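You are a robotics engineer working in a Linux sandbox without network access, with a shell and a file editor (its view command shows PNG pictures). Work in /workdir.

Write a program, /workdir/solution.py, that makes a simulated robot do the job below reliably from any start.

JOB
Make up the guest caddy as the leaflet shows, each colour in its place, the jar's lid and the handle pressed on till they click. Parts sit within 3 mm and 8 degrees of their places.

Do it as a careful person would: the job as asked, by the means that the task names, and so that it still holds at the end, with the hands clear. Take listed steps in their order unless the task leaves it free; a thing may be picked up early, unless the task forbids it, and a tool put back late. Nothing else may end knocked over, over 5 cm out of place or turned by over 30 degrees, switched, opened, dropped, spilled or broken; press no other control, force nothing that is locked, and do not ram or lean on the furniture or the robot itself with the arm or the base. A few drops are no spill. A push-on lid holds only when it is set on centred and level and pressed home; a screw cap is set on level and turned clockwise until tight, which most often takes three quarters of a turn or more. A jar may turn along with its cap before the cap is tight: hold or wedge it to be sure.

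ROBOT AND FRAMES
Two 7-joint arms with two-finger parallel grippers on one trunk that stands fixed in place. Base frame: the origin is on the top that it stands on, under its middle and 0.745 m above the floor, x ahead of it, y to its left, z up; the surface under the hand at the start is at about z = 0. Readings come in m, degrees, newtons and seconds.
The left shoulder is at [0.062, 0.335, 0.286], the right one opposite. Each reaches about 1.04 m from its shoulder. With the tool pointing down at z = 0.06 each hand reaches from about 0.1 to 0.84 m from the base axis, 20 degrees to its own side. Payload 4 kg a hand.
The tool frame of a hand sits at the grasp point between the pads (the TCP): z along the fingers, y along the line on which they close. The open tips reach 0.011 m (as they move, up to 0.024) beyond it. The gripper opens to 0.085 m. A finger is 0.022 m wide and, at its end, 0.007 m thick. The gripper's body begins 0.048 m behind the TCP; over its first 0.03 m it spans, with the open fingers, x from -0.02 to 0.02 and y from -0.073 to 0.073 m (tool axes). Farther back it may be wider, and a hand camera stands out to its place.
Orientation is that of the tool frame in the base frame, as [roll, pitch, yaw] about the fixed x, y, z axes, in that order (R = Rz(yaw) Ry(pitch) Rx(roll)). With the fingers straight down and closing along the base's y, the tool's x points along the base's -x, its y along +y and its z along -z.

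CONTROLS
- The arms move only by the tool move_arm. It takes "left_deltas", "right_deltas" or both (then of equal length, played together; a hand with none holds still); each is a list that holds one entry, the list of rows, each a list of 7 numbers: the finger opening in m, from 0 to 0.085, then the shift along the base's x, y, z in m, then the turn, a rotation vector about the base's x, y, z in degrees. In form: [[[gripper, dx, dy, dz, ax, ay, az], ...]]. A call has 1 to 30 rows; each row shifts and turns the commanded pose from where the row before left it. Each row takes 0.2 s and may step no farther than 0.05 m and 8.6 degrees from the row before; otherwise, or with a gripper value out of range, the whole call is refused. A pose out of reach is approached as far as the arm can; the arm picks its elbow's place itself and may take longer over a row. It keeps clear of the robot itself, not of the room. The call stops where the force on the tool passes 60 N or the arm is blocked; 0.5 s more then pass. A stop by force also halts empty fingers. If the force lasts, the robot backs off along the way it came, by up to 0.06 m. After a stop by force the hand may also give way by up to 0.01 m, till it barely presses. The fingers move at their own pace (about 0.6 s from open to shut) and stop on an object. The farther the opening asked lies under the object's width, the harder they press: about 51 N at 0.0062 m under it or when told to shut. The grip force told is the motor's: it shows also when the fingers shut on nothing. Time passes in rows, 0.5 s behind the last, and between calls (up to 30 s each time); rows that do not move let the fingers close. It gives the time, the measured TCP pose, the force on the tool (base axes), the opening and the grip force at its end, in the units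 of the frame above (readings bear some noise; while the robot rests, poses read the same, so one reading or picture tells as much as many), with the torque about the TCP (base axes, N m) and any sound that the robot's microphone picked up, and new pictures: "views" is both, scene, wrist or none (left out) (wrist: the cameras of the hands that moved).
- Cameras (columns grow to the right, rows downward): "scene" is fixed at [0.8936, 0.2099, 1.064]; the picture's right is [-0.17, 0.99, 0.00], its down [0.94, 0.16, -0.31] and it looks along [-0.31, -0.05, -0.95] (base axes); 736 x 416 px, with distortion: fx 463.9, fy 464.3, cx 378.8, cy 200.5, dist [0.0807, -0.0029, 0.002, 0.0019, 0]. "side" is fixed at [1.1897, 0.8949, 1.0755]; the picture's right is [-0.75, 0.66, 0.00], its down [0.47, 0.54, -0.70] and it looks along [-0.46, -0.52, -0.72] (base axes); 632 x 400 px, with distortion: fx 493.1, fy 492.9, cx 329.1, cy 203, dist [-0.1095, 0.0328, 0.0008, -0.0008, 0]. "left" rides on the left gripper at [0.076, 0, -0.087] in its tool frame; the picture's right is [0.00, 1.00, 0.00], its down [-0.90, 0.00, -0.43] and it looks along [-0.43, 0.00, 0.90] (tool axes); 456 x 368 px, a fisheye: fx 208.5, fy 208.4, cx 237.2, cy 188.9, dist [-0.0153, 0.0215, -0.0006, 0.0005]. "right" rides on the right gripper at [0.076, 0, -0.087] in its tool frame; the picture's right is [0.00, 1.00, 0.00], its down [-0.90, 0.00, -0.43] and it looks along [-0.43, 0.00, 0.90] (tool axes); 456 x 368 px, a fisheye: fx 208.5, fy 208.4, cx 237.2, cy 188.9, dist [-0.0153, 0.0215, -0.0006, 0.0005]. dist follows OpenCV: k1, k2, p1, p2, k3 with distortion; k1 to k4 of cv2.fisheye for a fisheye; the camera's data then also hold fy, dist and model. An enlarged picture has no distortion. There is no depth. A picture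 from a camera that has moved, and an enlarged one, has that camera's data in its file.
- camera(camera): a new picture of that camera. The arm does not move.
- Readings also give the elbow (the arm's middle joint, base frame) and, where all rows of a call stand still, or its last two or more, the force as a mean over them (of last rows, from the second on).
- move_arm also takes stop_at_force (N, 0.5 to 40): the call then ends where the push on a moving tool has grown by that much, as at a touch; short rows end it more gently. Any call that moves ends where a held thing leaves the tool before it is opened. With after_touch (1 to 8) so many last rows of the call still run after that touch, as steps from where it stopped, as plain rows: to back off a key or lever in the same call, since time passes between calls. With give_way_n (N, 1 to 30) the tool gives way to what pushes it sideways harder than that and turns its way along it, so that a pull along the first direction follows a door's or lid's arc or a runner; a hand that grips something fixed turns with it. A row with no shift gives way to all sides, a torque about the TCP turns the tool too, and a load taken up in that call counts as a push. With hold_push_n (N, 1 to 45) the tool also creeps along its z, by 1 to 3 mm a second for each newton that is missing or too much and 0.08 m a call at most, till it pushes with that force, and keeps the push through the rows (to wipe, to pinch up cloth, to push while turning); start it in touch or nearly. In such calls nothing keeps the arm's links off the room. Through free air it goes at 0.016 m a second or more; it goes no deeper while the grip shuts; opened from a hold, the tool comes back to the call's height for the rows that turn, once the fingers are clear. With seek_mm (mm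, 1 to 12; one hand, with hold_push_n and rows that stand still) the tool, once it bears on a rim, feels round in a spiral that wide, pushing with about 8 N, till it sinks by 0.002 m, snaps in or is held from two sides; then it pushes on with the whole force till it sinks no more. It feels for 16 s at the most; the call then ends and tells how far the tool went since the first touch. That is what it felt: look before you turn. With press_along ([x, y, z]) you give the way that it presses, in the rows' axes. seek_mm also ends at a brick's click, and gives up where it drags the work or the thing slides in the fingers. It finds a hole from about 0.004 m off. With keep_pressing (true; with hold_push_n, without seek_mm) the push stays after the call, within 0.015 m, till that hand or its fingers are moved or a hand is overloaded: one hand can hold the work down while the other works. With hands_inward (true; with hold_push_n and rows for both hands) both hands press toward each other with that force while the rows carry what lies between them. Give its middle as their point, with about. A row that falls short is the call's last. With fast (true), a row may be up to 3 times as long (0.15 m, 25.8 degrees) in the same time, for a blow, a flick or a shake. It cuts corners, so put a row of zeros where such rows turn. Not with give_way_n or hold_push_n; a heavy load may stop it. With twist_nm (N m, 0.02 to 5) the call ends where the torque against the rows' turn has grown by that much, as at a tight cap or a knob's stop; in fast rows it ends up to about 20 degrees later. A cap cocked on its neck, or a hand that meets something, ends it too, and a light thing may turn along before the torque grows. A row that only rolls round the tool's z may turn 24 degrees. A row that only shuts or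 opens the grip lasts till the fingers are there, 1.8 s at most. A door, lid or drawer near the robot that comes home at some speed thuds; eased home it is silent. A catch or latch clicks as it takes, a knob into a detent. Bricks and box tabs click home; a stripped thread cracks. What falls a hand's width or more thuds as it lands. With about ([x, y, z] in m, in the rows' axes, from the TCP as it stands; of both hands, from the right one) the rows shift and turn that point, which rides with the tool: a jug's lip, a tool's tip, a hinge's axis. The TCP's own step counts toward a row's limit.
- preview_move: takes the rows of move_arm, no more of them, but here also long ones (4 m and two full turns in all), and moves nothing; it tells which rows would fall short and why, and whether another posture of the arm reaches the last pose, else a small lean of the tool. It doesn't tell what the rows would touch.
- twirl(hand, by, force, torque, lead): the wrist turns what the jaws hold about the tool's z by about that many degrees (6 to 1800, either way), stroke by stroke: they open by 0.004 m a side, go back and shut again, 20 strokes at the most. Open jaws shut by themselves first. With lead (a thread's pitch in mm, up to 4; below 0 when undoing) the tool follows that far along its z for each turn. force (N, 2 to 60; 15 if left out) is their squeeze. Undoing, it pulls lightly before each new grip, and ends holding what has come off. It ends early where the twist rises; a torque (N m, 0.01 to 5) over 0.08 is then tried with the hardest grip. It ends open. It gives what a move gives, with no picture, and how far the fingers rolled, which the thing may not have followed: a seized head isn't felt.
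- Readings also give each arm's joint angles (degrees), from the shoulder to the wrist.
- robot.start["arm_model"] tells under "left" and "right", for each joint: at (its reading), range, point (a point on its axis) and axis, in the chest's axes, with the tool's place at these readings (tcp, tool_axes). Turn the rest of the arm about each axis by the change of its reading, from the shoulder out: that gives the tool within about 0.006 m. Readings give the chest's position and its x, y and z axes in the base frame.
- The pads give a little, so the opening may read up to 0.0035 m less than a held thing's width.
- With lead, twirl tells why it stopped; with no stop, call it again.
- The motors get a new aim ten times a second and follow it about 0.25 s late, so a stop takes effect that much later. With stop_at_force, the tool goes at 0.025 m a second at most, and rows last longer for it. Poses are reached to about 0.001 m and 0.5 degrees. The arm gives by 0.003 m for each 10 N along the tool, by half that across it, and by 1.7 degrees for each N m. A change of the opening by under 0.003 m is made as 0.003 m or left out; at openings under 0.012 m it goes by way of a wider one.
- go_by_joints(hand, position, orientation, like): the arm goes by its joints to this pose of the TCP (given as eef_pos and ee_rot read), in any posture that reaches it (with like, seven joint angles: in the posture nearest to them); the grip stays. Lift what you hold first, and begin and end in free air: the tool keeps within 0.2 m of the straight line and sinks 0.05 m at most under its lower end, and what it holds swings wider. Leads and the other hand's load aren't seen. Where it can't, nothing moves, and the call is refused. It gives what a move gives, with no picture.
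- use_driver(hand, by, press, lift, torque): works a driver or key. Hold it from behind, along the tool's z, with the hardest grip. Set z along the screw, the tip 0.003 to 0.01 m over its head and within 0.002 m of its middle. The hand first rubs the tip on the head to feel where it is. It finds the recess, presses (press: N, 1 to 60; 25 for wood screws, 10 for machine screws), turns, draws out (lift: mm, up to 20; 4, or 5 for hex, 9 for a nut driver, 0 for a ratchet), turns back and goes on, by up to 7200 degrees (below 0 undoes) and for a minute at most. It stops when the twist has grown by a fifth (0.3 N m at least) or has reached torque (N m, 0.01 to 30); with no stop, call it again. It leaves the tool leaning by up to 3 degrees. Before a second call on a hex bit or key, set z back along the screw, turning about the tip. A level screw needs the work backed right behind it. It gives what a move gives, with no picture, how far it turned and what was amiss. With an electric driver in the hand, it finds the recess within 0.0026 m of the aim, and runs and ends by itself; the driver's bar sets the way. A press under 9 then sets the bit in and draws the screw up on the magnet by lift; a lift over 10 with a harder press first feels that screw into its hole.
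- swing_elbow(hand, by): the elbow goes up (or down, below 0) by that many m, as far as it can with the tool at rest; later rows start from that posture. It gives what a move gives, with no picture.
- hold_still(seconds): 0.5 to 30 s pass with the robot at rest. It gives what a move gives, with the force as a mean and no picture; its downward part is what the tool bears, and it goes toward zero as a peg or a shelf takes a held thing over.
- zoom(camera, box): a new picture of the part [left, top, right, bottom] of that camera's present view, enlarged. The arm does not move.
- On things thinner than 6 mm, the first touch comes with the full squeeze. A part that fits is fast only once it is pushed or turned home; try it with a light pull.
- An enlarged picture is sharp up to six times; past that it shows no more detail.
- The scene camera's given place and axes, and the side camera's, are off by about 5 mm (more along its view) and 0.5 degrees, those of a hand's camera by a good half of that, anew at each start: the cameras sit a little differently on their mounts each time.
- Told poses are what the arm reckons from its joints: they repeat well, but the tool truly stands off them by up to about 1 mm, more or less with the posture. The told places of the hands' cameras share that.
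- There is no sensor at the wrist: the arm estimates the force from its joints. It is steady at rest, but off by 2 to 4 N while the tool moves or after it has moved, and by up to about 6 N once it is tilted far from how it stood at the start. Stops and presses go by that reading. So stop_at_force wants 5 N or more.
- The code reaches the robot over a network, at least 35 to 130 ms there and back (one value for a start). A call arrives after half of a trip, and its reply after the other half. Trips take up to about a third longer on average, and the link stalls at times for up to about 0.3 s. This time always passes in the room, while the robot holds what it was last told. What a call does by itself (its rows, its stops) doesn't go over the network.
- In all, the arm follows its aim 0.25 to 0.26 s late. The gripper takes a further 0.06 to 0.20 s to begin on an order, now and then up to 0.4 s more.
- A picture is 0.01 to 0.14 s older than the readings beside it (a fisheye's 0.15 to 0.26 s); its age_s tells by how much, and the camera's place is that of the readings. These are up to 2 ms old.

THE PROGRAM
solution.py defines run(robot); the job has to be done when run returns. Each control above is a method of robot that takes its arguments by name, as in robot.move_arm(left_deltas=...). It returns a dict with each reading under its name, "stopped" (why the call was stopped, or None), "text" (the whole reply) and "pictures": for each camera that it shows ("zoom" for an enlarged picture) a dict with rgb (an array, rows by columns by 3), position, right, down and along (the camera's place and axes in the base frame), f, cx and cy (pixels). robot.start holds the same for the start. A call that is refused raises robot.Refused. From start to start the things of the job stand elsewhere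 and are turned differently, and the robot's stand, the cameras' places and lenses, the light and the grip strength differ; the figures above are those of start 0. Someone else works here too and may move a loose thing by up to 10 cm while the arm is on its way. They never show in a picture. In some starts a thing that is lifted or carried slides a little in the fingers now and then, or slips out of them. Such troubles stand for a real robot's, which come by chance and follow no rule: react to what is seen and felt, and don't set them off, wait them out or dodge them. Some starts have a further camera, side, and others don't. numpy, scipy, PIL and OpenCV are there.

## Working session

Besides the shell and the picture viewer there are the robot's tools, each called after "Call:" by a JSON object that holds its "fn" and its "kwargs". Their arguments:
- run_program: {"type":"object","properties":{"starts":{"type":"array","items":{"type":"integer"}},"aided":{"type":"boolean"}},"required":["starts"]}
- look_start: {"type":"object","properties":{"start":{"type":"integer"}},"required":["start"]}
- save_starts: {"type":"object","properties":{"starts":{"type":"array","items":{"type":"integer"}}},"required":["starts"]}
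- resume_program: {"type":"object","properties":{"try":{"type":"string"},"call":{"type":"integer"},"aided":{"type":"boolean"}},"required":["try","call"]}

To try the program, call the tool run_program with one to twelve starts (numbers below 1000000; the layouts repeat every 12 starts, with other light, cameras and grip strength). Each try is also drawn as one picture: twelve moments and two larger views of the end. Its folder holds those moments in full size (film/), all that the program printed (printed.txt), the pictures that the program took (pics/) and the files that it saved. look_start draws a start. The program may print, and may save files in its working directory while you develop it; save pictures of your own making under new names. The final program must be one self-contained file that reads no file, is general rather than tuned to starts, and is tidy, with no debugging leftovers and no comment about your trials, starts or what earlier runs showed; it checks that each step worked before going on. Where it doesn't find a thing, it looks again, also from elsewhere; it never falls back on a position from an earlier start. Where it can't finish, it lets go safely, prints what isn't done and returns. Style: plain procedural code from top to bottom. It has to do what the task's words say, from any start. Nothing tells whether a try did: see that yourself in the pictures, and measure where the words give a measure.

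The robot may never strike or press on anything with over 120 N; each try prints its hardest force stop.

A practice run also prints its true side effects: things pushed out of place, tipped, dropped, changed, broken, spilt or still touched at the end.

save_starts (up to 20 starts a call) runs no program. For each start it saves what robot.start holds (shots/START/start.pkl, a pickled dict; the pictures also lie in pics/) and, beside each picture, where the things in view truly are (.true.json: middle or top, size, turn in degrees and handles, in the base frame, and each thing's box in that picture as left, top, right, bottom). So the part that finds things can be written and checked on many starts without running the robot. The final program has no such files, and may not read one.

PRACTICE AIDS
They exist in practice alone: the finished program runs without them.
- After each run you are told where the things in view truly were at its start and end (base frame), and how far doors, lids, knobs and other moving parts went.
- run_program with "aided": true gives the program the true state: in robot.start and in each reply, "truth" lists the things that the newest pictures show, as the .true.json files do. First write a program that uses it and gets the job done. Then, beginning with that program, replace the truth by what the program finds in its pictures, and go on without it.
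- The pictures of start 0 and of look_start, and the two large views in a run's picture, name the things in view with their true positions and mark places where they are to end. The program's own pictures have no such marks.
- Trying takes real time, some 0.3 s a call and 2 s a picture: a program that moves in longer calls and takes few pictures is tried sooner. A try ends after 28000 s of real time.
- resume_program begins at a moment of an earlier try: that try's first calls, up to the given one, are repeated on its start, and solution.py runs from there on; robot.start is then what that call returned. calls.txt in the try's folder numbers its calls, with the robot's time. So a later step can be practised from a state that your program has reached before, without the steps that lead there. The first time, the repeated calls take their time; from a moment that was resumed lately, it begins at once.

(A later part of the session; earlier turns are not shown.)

```bash
cd /workdir; cat src/20_vision.py src/25_find.py
```

```text
# ---------------------------------------------------------------- pictures

def told_pose(picture):
    pose = np.eye(4)
    u, _, vt = np.linalg.svd(np.array([picture["right"], picture["down"], picture["along"]]).T)
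    pose[:3, :3], pose[:3, 3] = u @ vt, picture["position"]
    return pose


def arm_models(hand):
    """Model and pose of an arm's two long links."""
    joints = SHOULDER[hand], np.array(state.now[hand + "_elbow"]), wrist_of(tool_pose(hand))
    for start, end in zip(joints, joints[1:]):
        pose = twist(np.r_[(start + end) / 2, Rotation.align_vectors([end - start], [UP])[0].as_rotvec()])
        yield [rod((0, 0, 0), 55, np.linalg.norm(end - start) / MM / 2 + 50)], pose


def make_view(camera, picture):
    """A picture with its camera's corrected pose and the hands that may stand in its way."""
    rgb = np.asarray(picture["rgb"], np.float32)
    told = told_pose(picture)
    hands = [(gripper_shape(width_of(hand)), tool_pose(hand), hand) for hand in HANDS]
    hands += [(*link, None) for hand in HANDS if hand != camera for link in arm_models(hand)]
    return SimpleNamespace(camera=camera, lens=picture, told=told, pose=told @ state.mount[camera], hands=hands,
                           soft=cv2.GaussianBlur(16 * np.sqrt(rgb + 8), (0, 0), 0.8))


def project(lens, pose, points):
    """Pixels of points for a camera at that pose; far outside the picture for points behind it."""
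    local = (np.asarray(points) - pose[:3, 3]) @ pose[:3, :3]
    ahead = np.maximum(local[..., 2], 1e-4)
    x, y = local[..., 0] / ahead, local[..., 1] / ahead
    square = x * x + y * y
    if lens.get("model") == "fisheye":
        radius = np.sqrt(square) + 1e-9
        angle = np.arctan(radius)
        scale = angle * np.polyval([*lens["dist"][::-1], 1], angle ** 2) / radius
        x, y = x * scale, y * scale
    elif lens.get("model") == "radial":
        k1, k2, p1, p2, k3 = lens["dist"]
        scale = np.polyval([k3, k2, k1, 1], np.minimum(square, 2))
        x, y = (x * scale + 2 * p1 * x * y + p2 * (square + 2 * x * x),
                y * scale + p1 * (square + 2 * y * y) + 2 * p2 * x * y)
    return np.stack([lens["f"] * x + lens["cx"] - 0.5, lens.get("fy", lens["f"]) * y + lens["cy"] - 0.5], -1)


def pixels_at(view, image, points):
    """The picture's values at a two-dimensional array of points."""
    where = np.clip(project(view.lens, view.pose, points), -1e4, 1e4).astype(np.float32)
    return cv2.remap(image, where[..., 0], where[..., 1], cv2.INTER_LINEAR, borderMode=cv2.BORDER_REPLICATE)


def in_sight(view, points, cover=()):
    """Which points lie in the picture and behind neither a hand nor one of the covering models."""
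    where = project(view.lens, view.pose, points)
    seen = ((where > 3) & (where < np.array(view.soft.shape[1::-1]) - 4)).all(1)
    if view.lens.get("model") == "fisheye":
        seen &= np.hypot(*(where - (view.lens["cx"], view.lens["cy"])).T) < 1.08 * view.lens["f"]
    for shape, pose, hand in view.hands:
        own = hand == view.camera
        pieces = shape[:1] + shape[4:] if own else shape
        seen[seen] = ~hidden_by(pieces, pose, view.pose[:3, 3], points[seen], (0.5 if own else 6) * MM)
    for shape, pose in cover:
        seen[seen] = ~hidden_by(shape, pose, view.pose[:3, 3], points[seen])
    return seen


def ask(control, **arguments):
    """Calls one of the robot's controls. Keeps its readings and counts the clicks that it heard."""
    reply = getattr(state.robot, control)(**arguments)
    state.now = state.now | reply
    state.clicks += any(sound in reply["text"].partition("heard:")[2] for sound in ("snap", "click"))


def look(camera):
    ask("camera", camera=camera)
    return make_view(camera, state.now["pictures"][camera])


def look_at(camera, points):
    """An enlarged picture round the points; the whole picture if they are out of its field."""
    lens = state.robot.start["pictures"][camera]
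    told = tool_pose(camera) @ state.seat[camera] if camera in HANDS else told_pose(lens)
    where = project(lens, told @ state.mount[camera], points)
    size = np.array(lens["rgb"].shape[1::-1])
    low, high = np.clip(where.min(0) - 2, 0, size), np.clip(where.max(0) + 2, 0, size)
    if (high - low).min() < 4:
        return look(camera)
    grow = np.maximum(size.max() / 6 - (high - low), 0) / 2
    box = np.r_[np.maximum(low - grow, 0), np.minimum(high + grow, size)]
    ask("zoom", camera=camera, box=box.tolist())
    return make_view(camera, state.now["pictures"]["zoom"])


def box_round(shape, pose, margin):
    middle, half = bounds(shape)
    return carry(pose, middle + CORNERS * (half + margin))


# ---------------------------------------------------------------- fitting a model to pictures

STEPS = 41


def edge_profiles(shape, pose, views, reach, cover):
    """Edge strength across the model's visible edges, up to reach to either side of each point.

    Returns the points, the directions of search, the profiles and each point's size of a pixel.
    """
    found = []
    spacing = max(1.5 * MM, bounds(shape)[1].max() / 30)
    for view in views:
        eye = view.pose[:3, 3]
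        points, along = outline(shape, carry(inverse(pose), eye), spacing)
        points, along = carry(pose, points), along @ pose[:3, :3].T
        rays = points - eye
        across = np.cross(rays, along)
        lean = np.linalg.norm(across, axis=1) / np.linalg.norm(rays, axis=1)
        keep = (lean > 0.15) & in_sight(view, points, [(shape, pose), *cover])
        if not keep.any():
            continue
        points, along, across, lean = points[keep], along[keep], across[keep], lean[keep]
        across /= np.linalg.norm(across, axis=1)[:, None]
        shift = project(view.lens, view.pose, points + 1e-4 * across) - project(view.lens, view.pose, points)
        pixel = 1e-4 / np.linalg.norm(shift, axis=1)
        stride = np.maximum(pixel, reach / (STEPS // 2))[:, None, None] * 0.7
        grid = points[:, None] + np.linspace(-reach, reach, STEPS)[:, None] * across[:, None]
        slide = np.minimum(2.5 * pixel / lean, 1.5 * MM)[:, None, None] * along[:, None]
        change = sum(s * pixels_at(view, view.soft, grid + s * stride * across[:, None] + k * slide)
                     for s in (-1, 1) for k in (-1, 0, 1))
        found.append((points, across, np.linalg.norm(change, axis=2) / 3, pixel))
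    return [np.concatenate(column) for column in zip(*found)]


def fit(shape, pose, views, doubt, axes=None, cover=()):
    """Fits a model's pose to the edges in the views.

    doubt is how far the pose may be off: three shifts (mm) and three turns (degrees), in the
    axes and about the origin of the frame axes (by default level, at the model's middle).
    Returns the pose and the share of the visible outline that lies on an edge.
    """
    doubt = np.array(doubt) * np.repeat([MM, DEG], 3) + 1e-7
    middle, half = bounds(shape)
    axes = frame(*carry(pose, middle)) if axes is None else axes
    start, moved = inverse(axes) @ pose, np.zeros(6)
    draws = np.random.default_rng(0).uniform(-1, 1, (1500, 6))
    draws *= np.linspace(0, 1, len(draws))[:, None] ** 0.2
    spread = max(doubt[:3].max(), doubt[3:].max() * half.max())
    scales = [0.5 ** k for k in range(7) if spread * 0.5 ** k > 0.7 * MM]
    support = 0.0
    for scale in scales + [0, 0, 0]:
        reach = max(1.5 * spread * scale, 1.6 * MM)
        profiles = edge_profiles(shape, pose, views, reach, cover)
        if not profiles or len(profiles[0]) < 12:
            return pose, 0.0
        points, across, strength, pixel = profiles
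        across = across @ axes[:3, :3]
        effect = np.c_[across, np.cross(carry(inverse(axes), points) - moved[:3], across)]
        level = strength / (strength + 10)
        rows = np.arange(len(points))
        if scale:
            some = rows[::1 + len(rows) // 500]
            level = cv2.GaussianBlur(level, (0, 1), 1.5)
            step = np.zeros(6)
            for share in (1, 0.5, 0.25):
                tries = step + draws * doubt * scale * share
                index = np.rint((tries @ effect[some].T / reach + 1) * (STEPS // 2)).astype(int)
                score = level[some, np.clip(index, 0, STEPS - 1)].mean(1)
                step = tries[np.argmax(score - 0.01 * (((moved + tries) / doubt) ** 2).sum(1))]
        else:
            offsets = np.linspace(-reach, reach, STEPS)
            peaks = (strength >= np.roll(strength, 1, 1)) & (strength > np.roll(strength, -1, 1))
            peaks[:, [0, -1]] = False
            slack = np.maximum(pixel, 0.25 * MM)
            best = (peaks * level * np.exp(-0.5 * (offsets / (slack[:, None] + 0.4 * MM)) ** 2)).argmax(1)
            real = peaks[rows, best] & (strength[rows, best] > 4)
            weight, step = real * level[rows, best] / slack ** 2, np.zeros(6)
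            for _ in range(4):
                miss = offsets[best] - effect @ step
                trust = weight / (1 + (miss / slack) ** 2) / 10
                normal = effect.T @ (effect * trust[:, None]) + np.diag(4 / doubt ** 2)
                step = np.linalg.solve(normal, effect.T @ (trust * offsets[best]) - 4 * moved / doubt ** 2)
            support = np.mean(real & (np.abs(miss) < slack + 0.15 * MM))
        turn = Rotation.from_rotvec(step[3:]) * Rotation.from_rotvec(moved[3:])
        moved = np.r_[moved[:3] + step[:3], turn.as_rotvec()]
        pose = axes @ twist(moved) @ start
    return pose, support


# ---------------------------------------------------------------- finding things

def spot_tray(view):
    """The tray's rough pose from a far view: a wooden oblong on the mat, the long divider before it."""
    cell = 0.005
    x, y = np.meshgrid(np.arange(0.1, 1.0, cell), np.arange(-0.7, 0.7, cell), indexing="ij")
    ground = np.stack([x, y, np.full_like(x, MAT_Z + 0.02)], -1)
    colour = np.log(pixels_at(view, view.soft, ground))
    wood = np.clip(2 * colour[..., 0] - colour[..., 1] - colour[..., 2], -0.1, 0.55)
    wood[~in_sight(view, ground.reshape(-1, 3)).reshape(x.shape)] = 0.2
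    u, v = np.meshgrid(*[np.arange(-40, 41) * cell] * 2, indexing="ij")
    best = (-np.inf, None)
    for yaw in range(0, 360, 3):
        a, b = np.moveaxis(carry(frame(yaw=-yaw), np.stack([u, v, 0 * u], -1))[..., :2], -1, 0)
        inside = (np.abs(a) < 0.074) & (np.abs(b) < 0.131)
        border = (np.abs(a) < 0.105) & (np.abs(b) < 0.16) & ~inside
        front, back = [(np.abs(a - s * 0.123) < 0.008) & (np.abs(b) < 0.12) for s in (1, -1)]
        pattern = inside / inside.sum() - border / border.sum() + 0.3 * (front / front.sum() - back / back.sum())
        score = cv2.filter2D(wood, -1, pattern.astype(np.float32))
        at = np.unravel_index(score.argmax(), score.shape)
        if score[at] > best[0]:
            best = (score[at], frame(x[at], y[at], MAT_Z, yaw))
    return best[1], best[0]


# Colours as logarithms against the mat's: red over green, blue over green, brightness.
PAINTS = {
    "pine": (0.22, -0.25, 0.42), "bamboo": (0.33, -0.41, 0.3), "brown": (0.34, -0.12, -0.25),
    "slate": (0.06, 0.1, -0.3), "white": (0.09, 0.05, 0.7), "lavender": (0.24, 0.32, 0.7),
    "green": (-0.38, -0.34, 0.03), "yellow": (0.22, -0.7, 0.3), "blue": (-0.29, 0.46, 0.08),
    "pink": (0.5, 0.21, 0.42), "teal": (-0.52, 0.03, -0.05), "red": (0.92, -0.07, -0.15),
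    "orange": (0.48, -0.56, 0.3), "speckled": (0.09, 0.04, 0.33),
}
GREY = np.array([0.08, 0.05])

# The piece of a model that carries its colour, where that is not the first one.
PAINTED = {"brush": rod((0, 0, 84), 4.2, 58), "soap": block((0, 0, 11), (19, 30, 9)),
           "bottle": rod((0, 0, 42), 12.5, 40), "jar": rod((0, 0, 55), 22, 2)}

ROUND = ("bottle", "jar", "lid")

# Marks from which a fit counts as a sighting, and as beyond doubt.
SEEN, SURE = 0.6, 0.82

# The ways in which a part can rest; the first is upright.
ATTITUDES = {"box": [np.eye(4), turned(0, 90), turned(1, 90)],
             **dict.fromkeys(("bottle", "brush", "jar"), [np.eye(4), turned(0, 90)]),
             **dict.fromkeys(("long divider", "short divider", "handle"), [np.eye(4), turned(1, 90)]),
             **dict.fromkeys(("lid", "soap"), [np.eye(4)])}
TABLE = (-0.26, -0.5), (0.19, 0.5)


def tints(soft):
    level = 2 * np.log(soft)
    return np.stack([level[..., 0] - level[..., 1], level[..., 2] - level[..., 1], level.mean(-1)], -1)


def note_mat_colour(view):
    points = carry(state.tray, [(x, y, 0) for x in (-0.1, -0.088, 0.088, 0.1) for y in np.linspace(-0.11, 0.11, 12)])
    points = points[in_sight(view, points, [(SHAPES["tray"], state.tray)])]
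    if len(points):
        state.mat_tints.setdefault(view.camera, []).extend(tints(pixels_at(view, view.soft, points[None]))[0])


def paint_match(soft, mat, colour):
    """How like that colour the picture's values are, from 0 to 1. Paint may look paler, most of all where it glares."""
    paint, tint = np.array(PAINTS[colour]), tints(soft) - mat
    hue, chroma = paint[:2] - GREY, tint[..., :2] - GREY
    vivid = np.hypot(*hue)
    if vivid < 0.1:
        return np.exp(-0.5 * (((tint - paint) / (0.065, 0.065, 0.4)) ** 2).sum(-1))
    glare = np.clip((soft.max(-1) - 232) / 10, 0, 1)
    share, across = chroma @ hue / vivid ** 2, chroma @ (-hue[1], hue[0]) / vivid
    pale = (share - 1) / (0.25 + 0.03 / vivid + 0.25 * glare * (share < 1))
    miss = pale ** 2 + (across / (0.05 + 0.08 * vivid + 0.06 * glare)) ** 2 + ((tint[..., 2] - paint[2]) / (0.4 + 0.2 * vivid)) ** 2
    return np.exp(-0.5 * miss) * np.clip(share / 0.15 - 0.8, 0, 1)


def likeness(view, points, colour):
    """How like that colour the view is at the points."""
    alike = paint_match(pixels_at(view, view.soft, points), np.median(state.mat_tints[view.camera], 0), colour)
    if colour == "speckled":
        nearby = [pixels_at(view, view.soft, points + step)[..., 1] for step in CORNERS * (1.5 * MM, 1.5 * MM, 0.5 * MM)]
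        alike *= np.minimum(np.std(nearby, 0) / 4, 1)
    return alike


def colour_match(part, pose, views, cover=()):
    middle, half = extent(PAINTED.get(part.kind, SHAPES[part.kind][0]))
    points = carry(pose, middle + np.random.default_rng(0).uniform(-0.7, 0.7, (150, 3)) * half)
    cover = [*cover, (SHAPES["brush"][2:], pose)] if part.kind == "brush" else cover
    found = np.concatenate([likeness(view, points[None], part.colour)[0][in_sight(view, points, cover)]
                            for view in views])
    return found.mean() if len(found) > 20 else 0.0


def ground_under(point):
    x, y, _ = carry(inverse(state.tray), point)
    if abs(x) < 0.065 and abs(y) < 0.122:
        return MAT_Z + (FLOOR - 1) * MM
    return MAT_Z if -0.143 < x < 0.154 and abs(y) < 0.409 else 0.0


def lowest(shape, pose):
    """The height of a model's lowest point."""
    up, lows = np.abs(pose[2, :3]), []
    for piece in filter(extent, shape):
        middle, half = extent(piece)
        drops = up * half
        if piece[0] in ("rod", "drum"):
            drops = drops[piece[4]], np.linalg.norm(np.delete(drops, piece[4]))
        lows.append(carry(pose, middle)[2] - sum(drops))
    return min(lows)


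def lying(kind, attitude):
    """The pose of a model that rests in that attitude on the plane z = 0, its middle over the origin."""
    shape = SHAPES[kind]
    return frame(*-carry(attitude, bounds(shape)[0])[:2], -lowest(shape, attitude)) @ attitude


def seen_from_above(part, views, grid, heights, top):
    """Maps over the grid: how much of each column has the part's colour, and the edges at height top.

    An edge is a complex number: its strength, and twice the direction across it.
    """
    size = grid.shape[:2]
    column, edges, seen = np.zeros(size), np.zeros(size, complex), np.full(size, 0.01)
    for view in views:
        layer = grid + (0, 0, top)
        coarse = layer[::4, ::4]
        sight = in_sight(view, coarse.reshape(-1, 3)).reshape(coarse.shape[:2]).astype(float)
        if sight.any():
            sight = cv2.resize(sight, size[::-1], interpolation=cv2.INTER_NEAREST)
            dx, dy = np.gradient(pixels_at(view, view.soft, layer), axis=(0, 1))
            slope = ((dx + 1j * dy) ** 2).sum(2)
            edges += sight * slope / (np.abs(slope) + 40)
            column += sight * np.mean([likeness(view, layer + (0, 0, z - top), part.colour) for z in heights], 0)
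            seen += sight
    return [image.astype(np.float32) for image in (column / seen, edges.real / seen, edges.imag / seen)]


def spot(part, views, low, high, attitude, count):
    """The likeliest poses of a part in that attitude, scored by its colour and the outline of its top.

    low and high are the corners of the patch to search, in the tray's frame.
    """
    cell, shape = 0.002, SHAPES[part.kind]
    piece = PAINTED.get(part.kind, shape[0])
    rest = lying(part.kind, attitude)
    middle, half = carry(rest, extent(piece)[0]), np.abs(rest[:3, :3]) @ extent(piece)[1]
    rest = frame(*-middle[:2]) @ rest
    round_top = piece[0] != "box" and abs(rest[2, piece[4]]) > 0.9
    rim, along = outline(shape, carry(inverse(rest), (0, 0, 9)), cell)
    rim, along = carry(rest, rim), along @ rest[:3, :3].T
    top = rim[np.abs(along[:, 2]) < 0.5, 2].max() if part.kind != "handle" else middle[2]
    keep = (np.abs(along[:, 2]) < 0.5) & (np.abs(rim[:, 2] - top) < 0.004)
    rim, along = rim[keep], along[keep]
    size = int((max(np.hypot(*half[:2]), np.hypot(*rim[:, :2].T).max()) + 0.01) / cell)
    x, y = np.meshgrid(*[np.arange(a - half.max(), b + half.max(), cell) for a, b in zip(low, high)], indexing="ij")
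    grid = carry(state.tray, np.stack([x, y, 0 * x - MAT_Z], -1))
    ground = MAT_Z if np.allclose(attitude, np.eye(4)) else MAT_Z / 2
    column, *edges = seen_from_above(part, views, grid, ground + middle[2] + half[2] * np.array([-0.7, 0, 0.8]),
                                     ground + top)
    offsets = np.stack(np.meshgrid(*[np.arange(-size, size + 1) * cell] * 2, 0, indexing="ij"), -1)[:, :, 0]
    yaws = [0] if round_top else np.arange(0, 360, 2.5 if size > 30 else 6)
    yaws = yaws if part.kind in ("bottle", "brush") else yaws[:(len(yaws) + 1) // 2]
    score, best_yaw = np.zeros(x.shape, np.float32), np.zeros(x.shape)
    for yaw in yaws:
        local = np.abs(carry(frame(yaw=-yaw), offsets)[..., :2])
        outside = np.linalg.norm(local, axis=2) - half[0] if round_top else (local - half[:2]).max(2)
        inside, border = [cv2.filter2D(column, -1, np.float32(mask / mask.sum()))
                          for mask in (outside < 0, (outside > 0.001) & (outside < 0.008))]
        pattern = np.zeros(outside.shape, np.complex64)
        cells = np.rint(carry(frame(yaw=yaw), rim)[:, :2] / cell + size).astype(int)
        np.add.at(pattern, tuple(cells.T), -((along[:, 0] + 1j * along[:, 1]) * np.exp(1j * yaw * DEG)) ** 2 / len(rim))
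        outline_match = cv2.filter2D(edges[0], -1, pattern.real) + cv2.filter2D(edges[1], -1, pattern.imag)
        now = np.sqrt(np.maximum(inside, 0)) * (outline_match + 0.5 * (inside - border))
        best_yaw[now > score], score = yaw, np.maximum(score, now)
    for other, pose in standing_models(part):
        local = carry(frame(*-bounds(other)[0]) @ inverse(pose), grid + (0, 0, MAT_Z + 0.01))
        score[(np.abs(local) < bounds(other)[1] + 0.004).all(2)] = 0
    found = []
    while len(found) < count and score.max() > 0.05:
        at = np.unravel_index(score.argmax(), score.shape)
        place = frame(x[at], y[at], ground_under(grid[at]) - MAT_Z, best_yaw[at])
        found.append((state.tray @ place @ rest, score[at]))
        score[np.hypot(x - x[at], y - y[at]) < max(0.02, 0.7 * half[:2].max())] = 0
    return found


def models_near(pose, without):
    return [model for model in standing_models(without) if np.linalg.norm(model[1][:2, 3] - pose[:2, 3]) < 0.2]


def bristle_match(part, pose, views):
    """How well the views show the coloured head and the white bristles where that pose has them."""
    head, bristles = SHAPES["brush"][1:]
    spread, match = np.random.default_rng(0).uniform(-0.8, 0.8, (80, 3)), 0.0
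    for view in views:
        for piece, other, own in ((head, bristles, 1), (bristles, head, -1)):
            points = carry(pose, piece[1] + spread * piece[2])
            points = points[in_sight(view, points, [([other], pose)])]
            if len(points) > 5:
                match += own * likeness(view, points[None], part.colour).mean()
                match -= own * likeness(view, points[None], "white").mean()
    return match


def judge(part, pose, views, doubt):
    """Fits a part to the views from a rough pose. Returns a mark from 0 to 1 and the pose."""
    shape, cover, doubt = SHAPES[part.kind], models_near(pose, part), np.array(doubt, float)
    if part.kind in ROUND and tilt_of(pose) < 20:
        doubt[5] = 0
    pose, support = fit(shape, pose, views, doubt, cover=cover)
    if part.kind == "brush block":
        crosswise = fit(shape, pose @ frame(yaw=90), views, (2, 2, 2, 1, 1, 2), cover=cover)
        pose, support = crosswise if crosswise[1] > support else (pose, support)
    if part.kind == "brush":
        spin = max(range(0, 360, 20), key=lambda spin: bristle_match(part, pose @ frame(yaw=spin), views))
        if 30 < spin < 330:
            spun = fit(shape, pose @ frame(yaw=spin), views, (3, 3, 3, 1, 1, 25), pose @ frame(z=0.07), cover)
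            pose, support = spun if spun[1] > support - 0.06 else (pose, support)
    sunk = min(map(ground_under, box_round(shape, pose, 0))) - lowest(shape, pose)
    if sunk > 0.6 * MM:
        pose, held_up = fit(shape, raised(pose, sunk), views, np.minimum(doubt, (3, 3, 0, 0, 0, 2)), cover=cover)
        support = max(held_up, support - 0.05 * sunk / MM)
    return support * min(1, colour_match(part, pose, views, cover) / 0.19), pose


def best_of(findings):
    return max(findings, key=lambda finding: finding[0], default=(0.0, None))


def examine(part, pose, camera, *doubts):
    """Measures a part in an enlarged picture, with the wider doubts if need be. Returns a mark and the pose."""
    view, best = look_at(camera, box_round(SHAPES[part.kind], pose, 0.014)), (0.0, pose)
    for doubt in doubts:
        if best[0] < SURE:
            found = judge(part, pose, [view], doubt)
            best = found if found[0] > best[0] + 0.08 else best
    return best


def search(part, views, low, high, attitudes=None):
    """Looks for a part in a patch, first upright, then tipped over. Returns a mark and the likeliest pose.

    Each likely pose is tested in an enlarged picture from the camera of the last view.
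    """
    best = (0.0, None)
    for attitude in attitudes or ATTITUDES.get(part.kind, ATTITUDES["box"]):
        for rough, score in spot(part, views, low, high, attitude, 4):
            mark, pose = judge(part, rough, views, (6, 6, 3, 0, 0, 6))
            if mark > 0.45:
                mark, pose = examine(part, pose, views[-1].camera, (4, 4, 4, 2, 2, 25 if part.kind == "brush" else 4))
                note('    search', part.name, score, mark, step_between(np.eye(4), inverse(state.tray) @ pose) / (MM, MM, MM, 1, 1, 1))
            best = best_of([best, (mark + min(score, 0.5) / 4 - 0.1, pose)])
            if best[0] > SURE:
                return best
    return best


def inside(shape, pose, points):
    """Which of the points lie within a model's solid pieces."""
    local, within = carry(inverse(pose), points), np.zeros(len(points), bool)
    for piece in filter(extent, shape):
        away = np.abs(local - extent(piece)[0]) / extent(piece)[1]
        slim = np.linalg.norm(np.delete(away, piece[4], 1), axis=1) < 1 if piece[0] in ("rod", "drum") else True
        within |= (away < 1).all(1) & slim
    return within


def mould(part, views, point):
    """Rough poses of a part that lies any way near a point: those in which it fills the space that has its colour."""
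    shape, cell, chance = SHAPES[part.kind], 0.004, np.random.default_rng(0)
    middle, half = bounds(shape)
    low = np.r_[point[:2] - 0.07 - half.max(), -2 * cell]
    size = (np.array([2 * (point[0] - low[0])] * 2 + [0.17]) / cell).astype(int)
    cells = low + cell * np.indices(size).reshape(3, -1).T
    cover = models_near(frame(*point), part)
    sights = [in_sight(view, cells, cover) for view in views]
    colours = [likeness(view, cells.reshape(size[0], -1, 3), part.colour).ravel() for view in views]
    space = ((np.array(sights) * colours).sum(0) + 0.05) / (np.sum(sights, 0) + 0.5)
    solid = np.any([inside(*model, cells) for model in cover if model[1] is not (part.host and part.host.pose)], 0)
    space[solid | (cells[:, 2] < ground_under(point) - 0.009)] = -0.2

    cloud = middle + chance.uniform(-1, 1, (30000, 3)) * (half + 0.009)
    filled = inside(shape, np.eye(4), cloud)
    gap = cKDTree(cloud[filled]).query(cloud)[0]
    probes = np.vstack([cloud[filled][:90], cloud[(gap > 0.005) & (gap < 0.009)][:60]]) - middle
    weights = np.r_[np.full(90, 1 / 90), np.full(60, -0.7 / 60)]

    def fill(places, turns):
        where = (np.einsum("nij,pj->npi", turns.as_matrix(), probes) + places[:, None] - low) / cell
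        return map_coordinates(space.reshape(size), np.moveaxis(where, 2, 0), order=1) @ weights

    odds = np.maximum(space, 0) ** 4
    places, turns = cells[chance.choice(len(cells), 20000, p=odds / odds.sum())], Rotation.random(20000, 0)
    order = np.argsort(-fill(places, turns))[:60]
    for spread in 0.85 ** np.arange(16):
        jolt = chance.normal(0, spread, (60, 50, 6)) * chance.uniform(0, 1, (60, 50, 6)) * np.repeat([0.015, 0.5], 3)
        jolt[:, 0] = 0
        jolt, order = jolt.reshape(-1, 6), np.repeat(order, 50)
        places, turns = places[order] + jolt[:, :3], turns[order] * Rotation.from_rotvec(jolt[:, 3:] * half.min() ** 0.5 / np.roll(half, 1) ** 0.25 / np.roll(half, 2) ** 0.25)
        scores = fill(places, turns)
        order = scores.reshape(60, 50).argmax(1) + 50 * np.arange(60)
    poses = []
    for k in order[np.argsort(-scores[order])]:
        pose = twist(np.r_[places[k], turns[k].as_rotvec()]) @ frame(*-middle)
        corners = box_round(shape, pose, 0)
        if all(cKDTree(box_round(shape, other, 0)).query(corners)[0].max() > 0.016 for other in poses):
            poses.append(pose)
    return poses[:5]


def far_views(low, high):
    """Enlarged pictures of a patch from the scene camera."""
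    edges = np.linspace(low[1], high[1], int((high[1] - low[1]) / 0.4) + 2)
    return [look_at("scene", carry(state.tray, [(x, y, z) for x in (low[0], high[0]) for y in (a - 0.03, b + 0.03)
                                                for z in (0, 0.12)])) for a, b in zip(edges, edges[1:])]
```

```bash
cd /workdir; cat src/30_motion.py
```

```text
# ---------------------------------------------------------------- moving

SLIDE = 0.016


def tool_pose(hand):
    pose = np.eye(4)
    pose[:3, :3] = Rotation.from_euler("xyz", state.now[hand + "_ee_rot"], degrees=True).as_matrix()
    pose[:3, 3] = state.now[hand + "_eef_pos"]
    return pose


def other_hand(hand):
    return HANDS[hand == "left"]


def width_of(hand):
    return float(np.clip(state.now[hand + "_width"], 0, OPEN))


def step_between(start, end):
    return np.r_[end[:3, 3] - start[:3, 3], turn_between(start, end)]


def stepped(pose, step):
    """The pose shifted by step[:3] and turned in its place by step[3:] (degrees), in base axes."""
    pose = pose.copy()
    pose[:3, :3] = Rotation.from_rotvec(step[3:], degrees=True).as_matrix() @ pose[:3, :3]
    pose[:3, 3] += step[:3]
    return pose


def send(hand, steps, **options):
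    """One call of the arm, with the opening that the hand was last given. Returns why it stopped."""
    rows = [[float(state.opening[hand]), *map(float, step)] for step in steps]
    ask("move_arm", **{hand + "_deltas": [rows]}, views="none", **options)
    return state.now["stopped"]


def wrist_of(pose):
    return carry(pose, (0, 0, -HAND_LENGTH))


def high_elbow(hand, pose):
    """The highest place that the elbow can have with the tool at that pose."""
    axis = wrist_of(pose) - SHOULDER[hand]
    length = np.linalg.norm(axis)
    axis, along = axis / length, (UPPER_ARM ** 2 - FOREARM ** 2 + length ** 2) / (2 * length)
    up = UP - axis[2] * axis
    return SHOULDER[hand] + along * axis + np.sqrt(max(UPPER_ARM ** 2 - along ** 2, 0)) * up / np.linalg.norm(up)


def lift_elbow(hand):
    """Swings the elbow back up when it has sagged to the side, where the arm could brush the leaflet."""
    elbow, axis = state.now[hand + "_elbow"] - SHOULDER[hand], wrist_of(tool_pose(hand)) - SHOULDER[hand]
    axis /= np.linalg.norm(axis)
    out = elbow - (elbow @ axis) * axis
    sag = np.linalg.norm(out) * np.hypot(*axis[:2]) - out[2]
    if sag > 0.012:
        ask("swing_elbow", hand=hand, by=float(sag))


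def spaced(poses):
    """The steps from pose to pose, cut to what the arm takes in one row."""
    steps = []
    for step in map(step_between, poses, poses[1:]):
        count = int(max(np.linalg.norm(step[:3]) / 0.035, np.linalg.norm(step[3:]) / 7)) + 1
        steps += [step / count] * count
    return steps


def follow(hand, poses):
    """Moves the tool through free air, straight from pose to pose. Returns why it stopped, if it did."""
    path = list(accumulate(spaced([tool_pose(hand), *poses]), stepped, initial=tool_pose(hand)))
    for leg in np.array_split(path[1:], len(path) // 18 + 1):
        if send(hand, spaced([tool_pose(hand), *leg])):
            return state.now["stopped"]
        lift_elbow(hand)
    return None


def settle(hand, goal, within=0.25):
    """Brings the tool exactly to a pose in free air, to within so many mm.

    The arm skips steps under a millimetre or half a degree, so it goes out and comes back.
    """
    detour = np.array([3 * MM, 3 * MM, 5 * MM, 1.5, 1.5, 1.5])
    for _ in range(5):
        miss = step_between(tool_pose(hand), goal)
        if np.abs(miss[:3] * (1, 1, 0.5)).max() < within * MM and np.abs(miss[3:]).max() < within / 2:
            return
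        path = [tool_pose(hand), stepped(goal, detour), raised(goal, detour[2]), raised(goal, detour[2] / 2), goal, goal]
        if send(hand, spaced(path)):
            return


def creep(hand, shift, force):
    """Goes by that shift, slowly at both ends, or till it meets that force. Returns why it stopped, if it did."""
    depth = np.linalg.norm(shift)
    shares = np.ones(int(np.clip(depth / (2.2 * MM), 1, 26)))
    shares[8:-4] += max(0, depth / (2.2 * MM) - len(shares)) / max(1, len(shares) - 12)
    return send(hand, np.outer(shares / shares.sum(), np.r_[shift, 0, 0, 0]), stop_at_force=force)


def draw(hand, shift):
    """Goes by that shift at an easy pace, as out of a hole."""
    count = int(np.linalg.norm(shift) / 0.008) + 1
    return send(hand, np.tile(np.r_[shift, 0, 0, 0] / count, (count, 1)))


def pause(hand):
    send(hand, np.zeros((2, 6)))


def set_opening(hand, opening):
    state.opening[hand] = float(np.clip(opening, 0, OPEN))
    pause(hand)


def bearing(hand, point):
    return np.degrees(np.arctan2(*(point[:2] - SHOULDER[hand][:2])[::-1]))


def wrist_turn(hand, pose):
    """The tool's heading from the arm's line, from -360 to 0; the wrist's stop lies at both ends."""
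    return (yaw_of(pose) - bearing(hand, wrist_of(pose))) % 360 - 360


def stretch(hand, pose):
    return np.linalg.norm(wrist_of(pose) - SHOULDER[hand])


def reaches(hand, pose):
    """Whether the arm gets there with its elbow up and its wrist's joints clear of their stops."""
    if not 0.3 < stretch(hand, pose) < ARM_REACH:
        return False
    x, y, z = (wrist_of(pose) - high_elbow(hand, pose)) @ pose[:3, :3] / FOREARM
    return -0.38 < z < 0.97 and abs(np.arctan2(y, x)) < 160 * DEG


def leaflet_gap(hand, pose):
    """How near the middle line of the arm comes to the leaflet."""
    joints = carry(inverse(state.tray), [SHOULDER[hand], high_elbow(hand, pose), wrist_of(pose)])
    return LEAFLET.query(np.linspace(joints[:2], joints[1:], 15))[0].min()


def top_points(shape, pose, spacing=3 * MM):
    """Points all over the upward faces of a model."""
    found = []
    for piece in filter(extent, shape):
        middle, half = extent(piece)
        k = np.abs(pose[2, :3]).argmax()
        spans = [np.linspace(-h, h, int(2 * h / spacing) + 2) for h in half]
        spans[k] = half[k] * np.sign(pose[2, k])
        points = np.stack(np.meshgrid(*spans), -1).reshape(-1, 3)
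        if piece[0] in ("rod", "drum") and piece[4] == k:
            flat = np.arange(3) != k
            points[:, flat] *= piece[2] / np.maximum(np.linalg.norm(points[:, flat], axis=1), piece[2])[:, None]
        found.append(middle + points)
    return carry(pose, np.vstack(found))


def frame_points(shape):
    """Points along the edges of the boxes round a model's pieces."""
    boxes = [("box", *extent(piece)) for piece in shape if extent(piece)]
    return outline(boxes, None, 0.012)[0]


def standing_models(without=None):
    """Model and pose of the tray and of every part that has been found and is not in a hand."""
    parts = [p for p in state.parts if p.pose is not None and p is not without and not p.hand]
    return [(SHAPES["tray"], state.tray)] + [(SHAPES[p.kind], p.pose) for p in parts]


def load_of(hand):
    return next((part for part in state.parts if part.hand == hand), None)


def obstacles(without=None):
    """Points on top of all that the working hand has to keep clear of, the other hand with a load included."""
    models = standing_models(without) + [(STANDS["tray"], state.tray)]
    models += [(STANDS[part.kind], part.stand) for part in state.parts if part.stand is not None]
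    for part in state.parts:
        if part.hand not in (None, state.working):
            models.append((gripper_shape(part.width), part.pose @ inverse(part.in_hand)))
            models += [(SHAPES[part.kind], part.pose)] * (part is not without)
    leaflet = [carry(state.tray, LEAFLET.data - (back, 0, 0)) for back in (0, 0.05, 0.1)]
    return np.vstack([top_points(*model) for model in models] + leaflet)


def route(hand, goal, grounds):
    """Poses from here to the goal, high enough for the hand and its load, which may slide, to clear the ground."""
    start, load = tool_pose(hand), load_of(hand)
    body = frame_points(gripper_shape(state.opening[hand]))
    if load:
        carried = carry(load.in_hand, frame_points(SHAPES[load.kind]))
        body = np.vstack([body, carried, carried - SLIDE * start[2, :3]])
    roll = state.now[hand + "_joint angles"][6]
    turn, told_turn = wrist_turn(hand, start), -180 - roll if hand == "left" else roll - 180
    turn += 360 * round((told_turn - turn) / 360)
    spin = bearing(hand, wrist_of(goal)) + wrist_turn(hand, goal) - bearing(hand, wrist_of(start)) - turn
    rest = step_between(stepped(start, np.r_[0, 0, 0, 0, 0, spin]), goal)
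    count = int(max(np.linalg.norm(rest[:2]) / 0.025, abs(spin) / 6, np.linalg.norm(rest[3:]) / 4)) + 2
    poses = [stepped(stepped(stepped(start, np.r_[0, 0, 0, 0, 0, spin]), rest * share),
                     np.r_[0, 0, 0, 0, 0, spin * (share - 1)]) for share in np.linspace(0, 1, count)]
    heights = []
    for pose in poses:
        points = carry(pose, body)
        cells = np.clip((points[:, :2] / 0.005 + 250).astype(int), 0, 499)
        heights.append(pose[2, 3] + (grounds[cells[:, 0], cells[:, 1]] - points[:, 2]).max() + 0.015)
    heights[0], heights[-1] = max(heights[0], start[2, 3]), max(heights[-1], goal[2, 3])
    heights = np.minimum(np.maximum.accumulate(heights), np.maximum.accumulate(heights[::-1])[::-1])
    return [raised(pose, height - pose[2, 3]) for pose, height in zip(poses, heights)] + [goal]


def ground_map():
    """Heights of all that stands on the table, in cells of 5 mm, spread by a safe margin."""
    grounds = np.full((500, 500), state.least_height, np.float32)
    points = obstacles()
    cells = np.clip((points[:, :2] / 0.005 + 250).astype(int), 0, 499)
    np.maximum.at(grounds, tuple(cells.T), points[:, 2])
    return cv2.dilate(grounds, cv2.getStructuringElement(cv2.MORPH_ELLIPSE, (11, 11)))


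def travel(hand, goal):
    """Goes to the goal over all that is in the way, and higher after a stop. Ends early if the load is lost."""
    for extra in (0, 0.04, 0.08):
        stop = follow(hand, route(hand, goal, ground_map() + extra))
        if not stop or "left the tool" in stop:
            return
    raise Stuck("the arm is blocked")


def parking_pose(hand):
    side = np.sign(SHOULDER[hand][1])
    return pointing_down(0.38, side * 0.6, 0.36, side * 40 - 90)


def use(hand):
    """Makes this the working hand and gets the other one out of its way, unless that holds a part out to it."""
    if state.working not in (None, hand) and not load_of(state.working):
        travel(state.working, parking_pose(state.working))
    state.working = hand


def viewing_pose(hand, point, height, turn, ahead=0.03):
    """A pose from which the hand's camera sees the point, with the wrist turned that far."""
    pose = pointing_down(*point[:2], height, bearing(hand, point) + turn)
    pose = pose @ frame(-ahead)
    away = pose[:2, 3] - SHOULDER[hand][:2]
    limit = np.sqrt((ARM_REACH - 0.003) ** 2 - (height + HAND_LENGTH - SHOULDER[hand][2]) ** 2)
    pose[:2, 3] = SHOULDER[hand][:2] + away * np.clip(np.linalg.norm(away), 0.3, limit) / np.linalg.norm(away)
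    return pose


# ---------------------------------------------------------------- truing the cameras on the tray

def see_tray(camera):
    """The tray's pose as a camera sees it, how well the model fits, and the view.

    One edge of a wall is easily taken for the other, so the fit is also tried a wall's thickness aside.
    """
    shape = SHAPES["tray"]
    view = look_at(camera, box_round(shape, state.tray, 0.03))
    pose = fit(shape, state.tray, [view], (28, 28, 12, 1, 1, 5))[0]
    fits = [fit(shape, pose @ frame(x, y), [view], (5, 5, 5, 0.6, 0.6, 1)) for x, y in product((0, -0.009, 0.009), repeat=2)]
    return (*max(fits, key=lambda found: found[1]), view)


def true_hand_camera(hand):
    """Finds how the camera sits on the hand, and the tray's place, from looks at four headings."""
    shape = SHAPES["tray"]
    marks = np.array([(x, y, 0.03) for x in (-0.07, 0, 0.07) for y in (-0.13, 0, 0.13)])
    fits = []
    for turn, along in ((-45, 0.05), (-135, -0.05), (-225, 0.05), (-315, -0.05)):
        travel(hand, viewing_pose(hand, carry(state.tray, (0, along, 0)), 0.21, turn))
        pause(hand)
        fits.append(see_tray(hand))
        if fits[-1][1] > SEEN:
            state.tray = frame(*fits[-1][0][:2, 3], MAT_Z, yaw_of(fits[-1][0]))
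    views = [view for _, _, view in fits]
    for doubt in ((4, 4, 3, 0.6, 0.6, 0.8), (2, 2, 2, 0.5, 0.5, 0.5), (1, 1, 1, 0.3, 0.3, 0.3)):
        least = max(SEEN, max(support for _, support, _ in fits) - 0.13)
        sights = [(view, project(view.lens, view.pose, carry(pose, marks))) for pose, support, view in fits if support > least]
        if len(sights) < 3:
            return False

        def misses(guess):
            points = carry(state.tray @ frame(guess[6], guess[7], 0, guess[8]), marks)
            pixels = [project(view.lens, view.told @ twist(guess[:6]), points) - seen for view, seen in sights]
            return np.r_[np.ravel(pixels), guess[:3] / (5 * MM), guess[3:6] / (0.5 * DEG)]

        guess = least_squares(misses, np.zeros(9), loss="soft_l1", f_scale=0.5).x
        state.mount[hand], state.tray = twist(guess[:6]), state.tray @ frame(guess[6], guess[7], 0, guess[8])
        for view in views:
            view.pose = view.told @ state.mount[hand]
        fits = [(*fit(shape, state.tray, [view], doubt), view) for view in views]
    for view in views:
        note_mat_colour(view)
    note('trued', hand, guess[:3] / MM, guess[3:6] / DEG, np.abs(misses(np.r_[guess[:6], 0, 0, 0])).max(), [round(f[1], 2) for f in fits])
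    return np.abs(guess[3:6]).max() < 1.3 * DEG


def true_fixed_camera(camera):
    seen, support, view = see_tray(camera)
    if support > SEEN:
        view.pose = state.tray @ inverse(seen) @ view.pose
        state.mount[camera] = inverse(view.told) @ view.pose
        note_mat_colour(view)
    return support > SEEN
```

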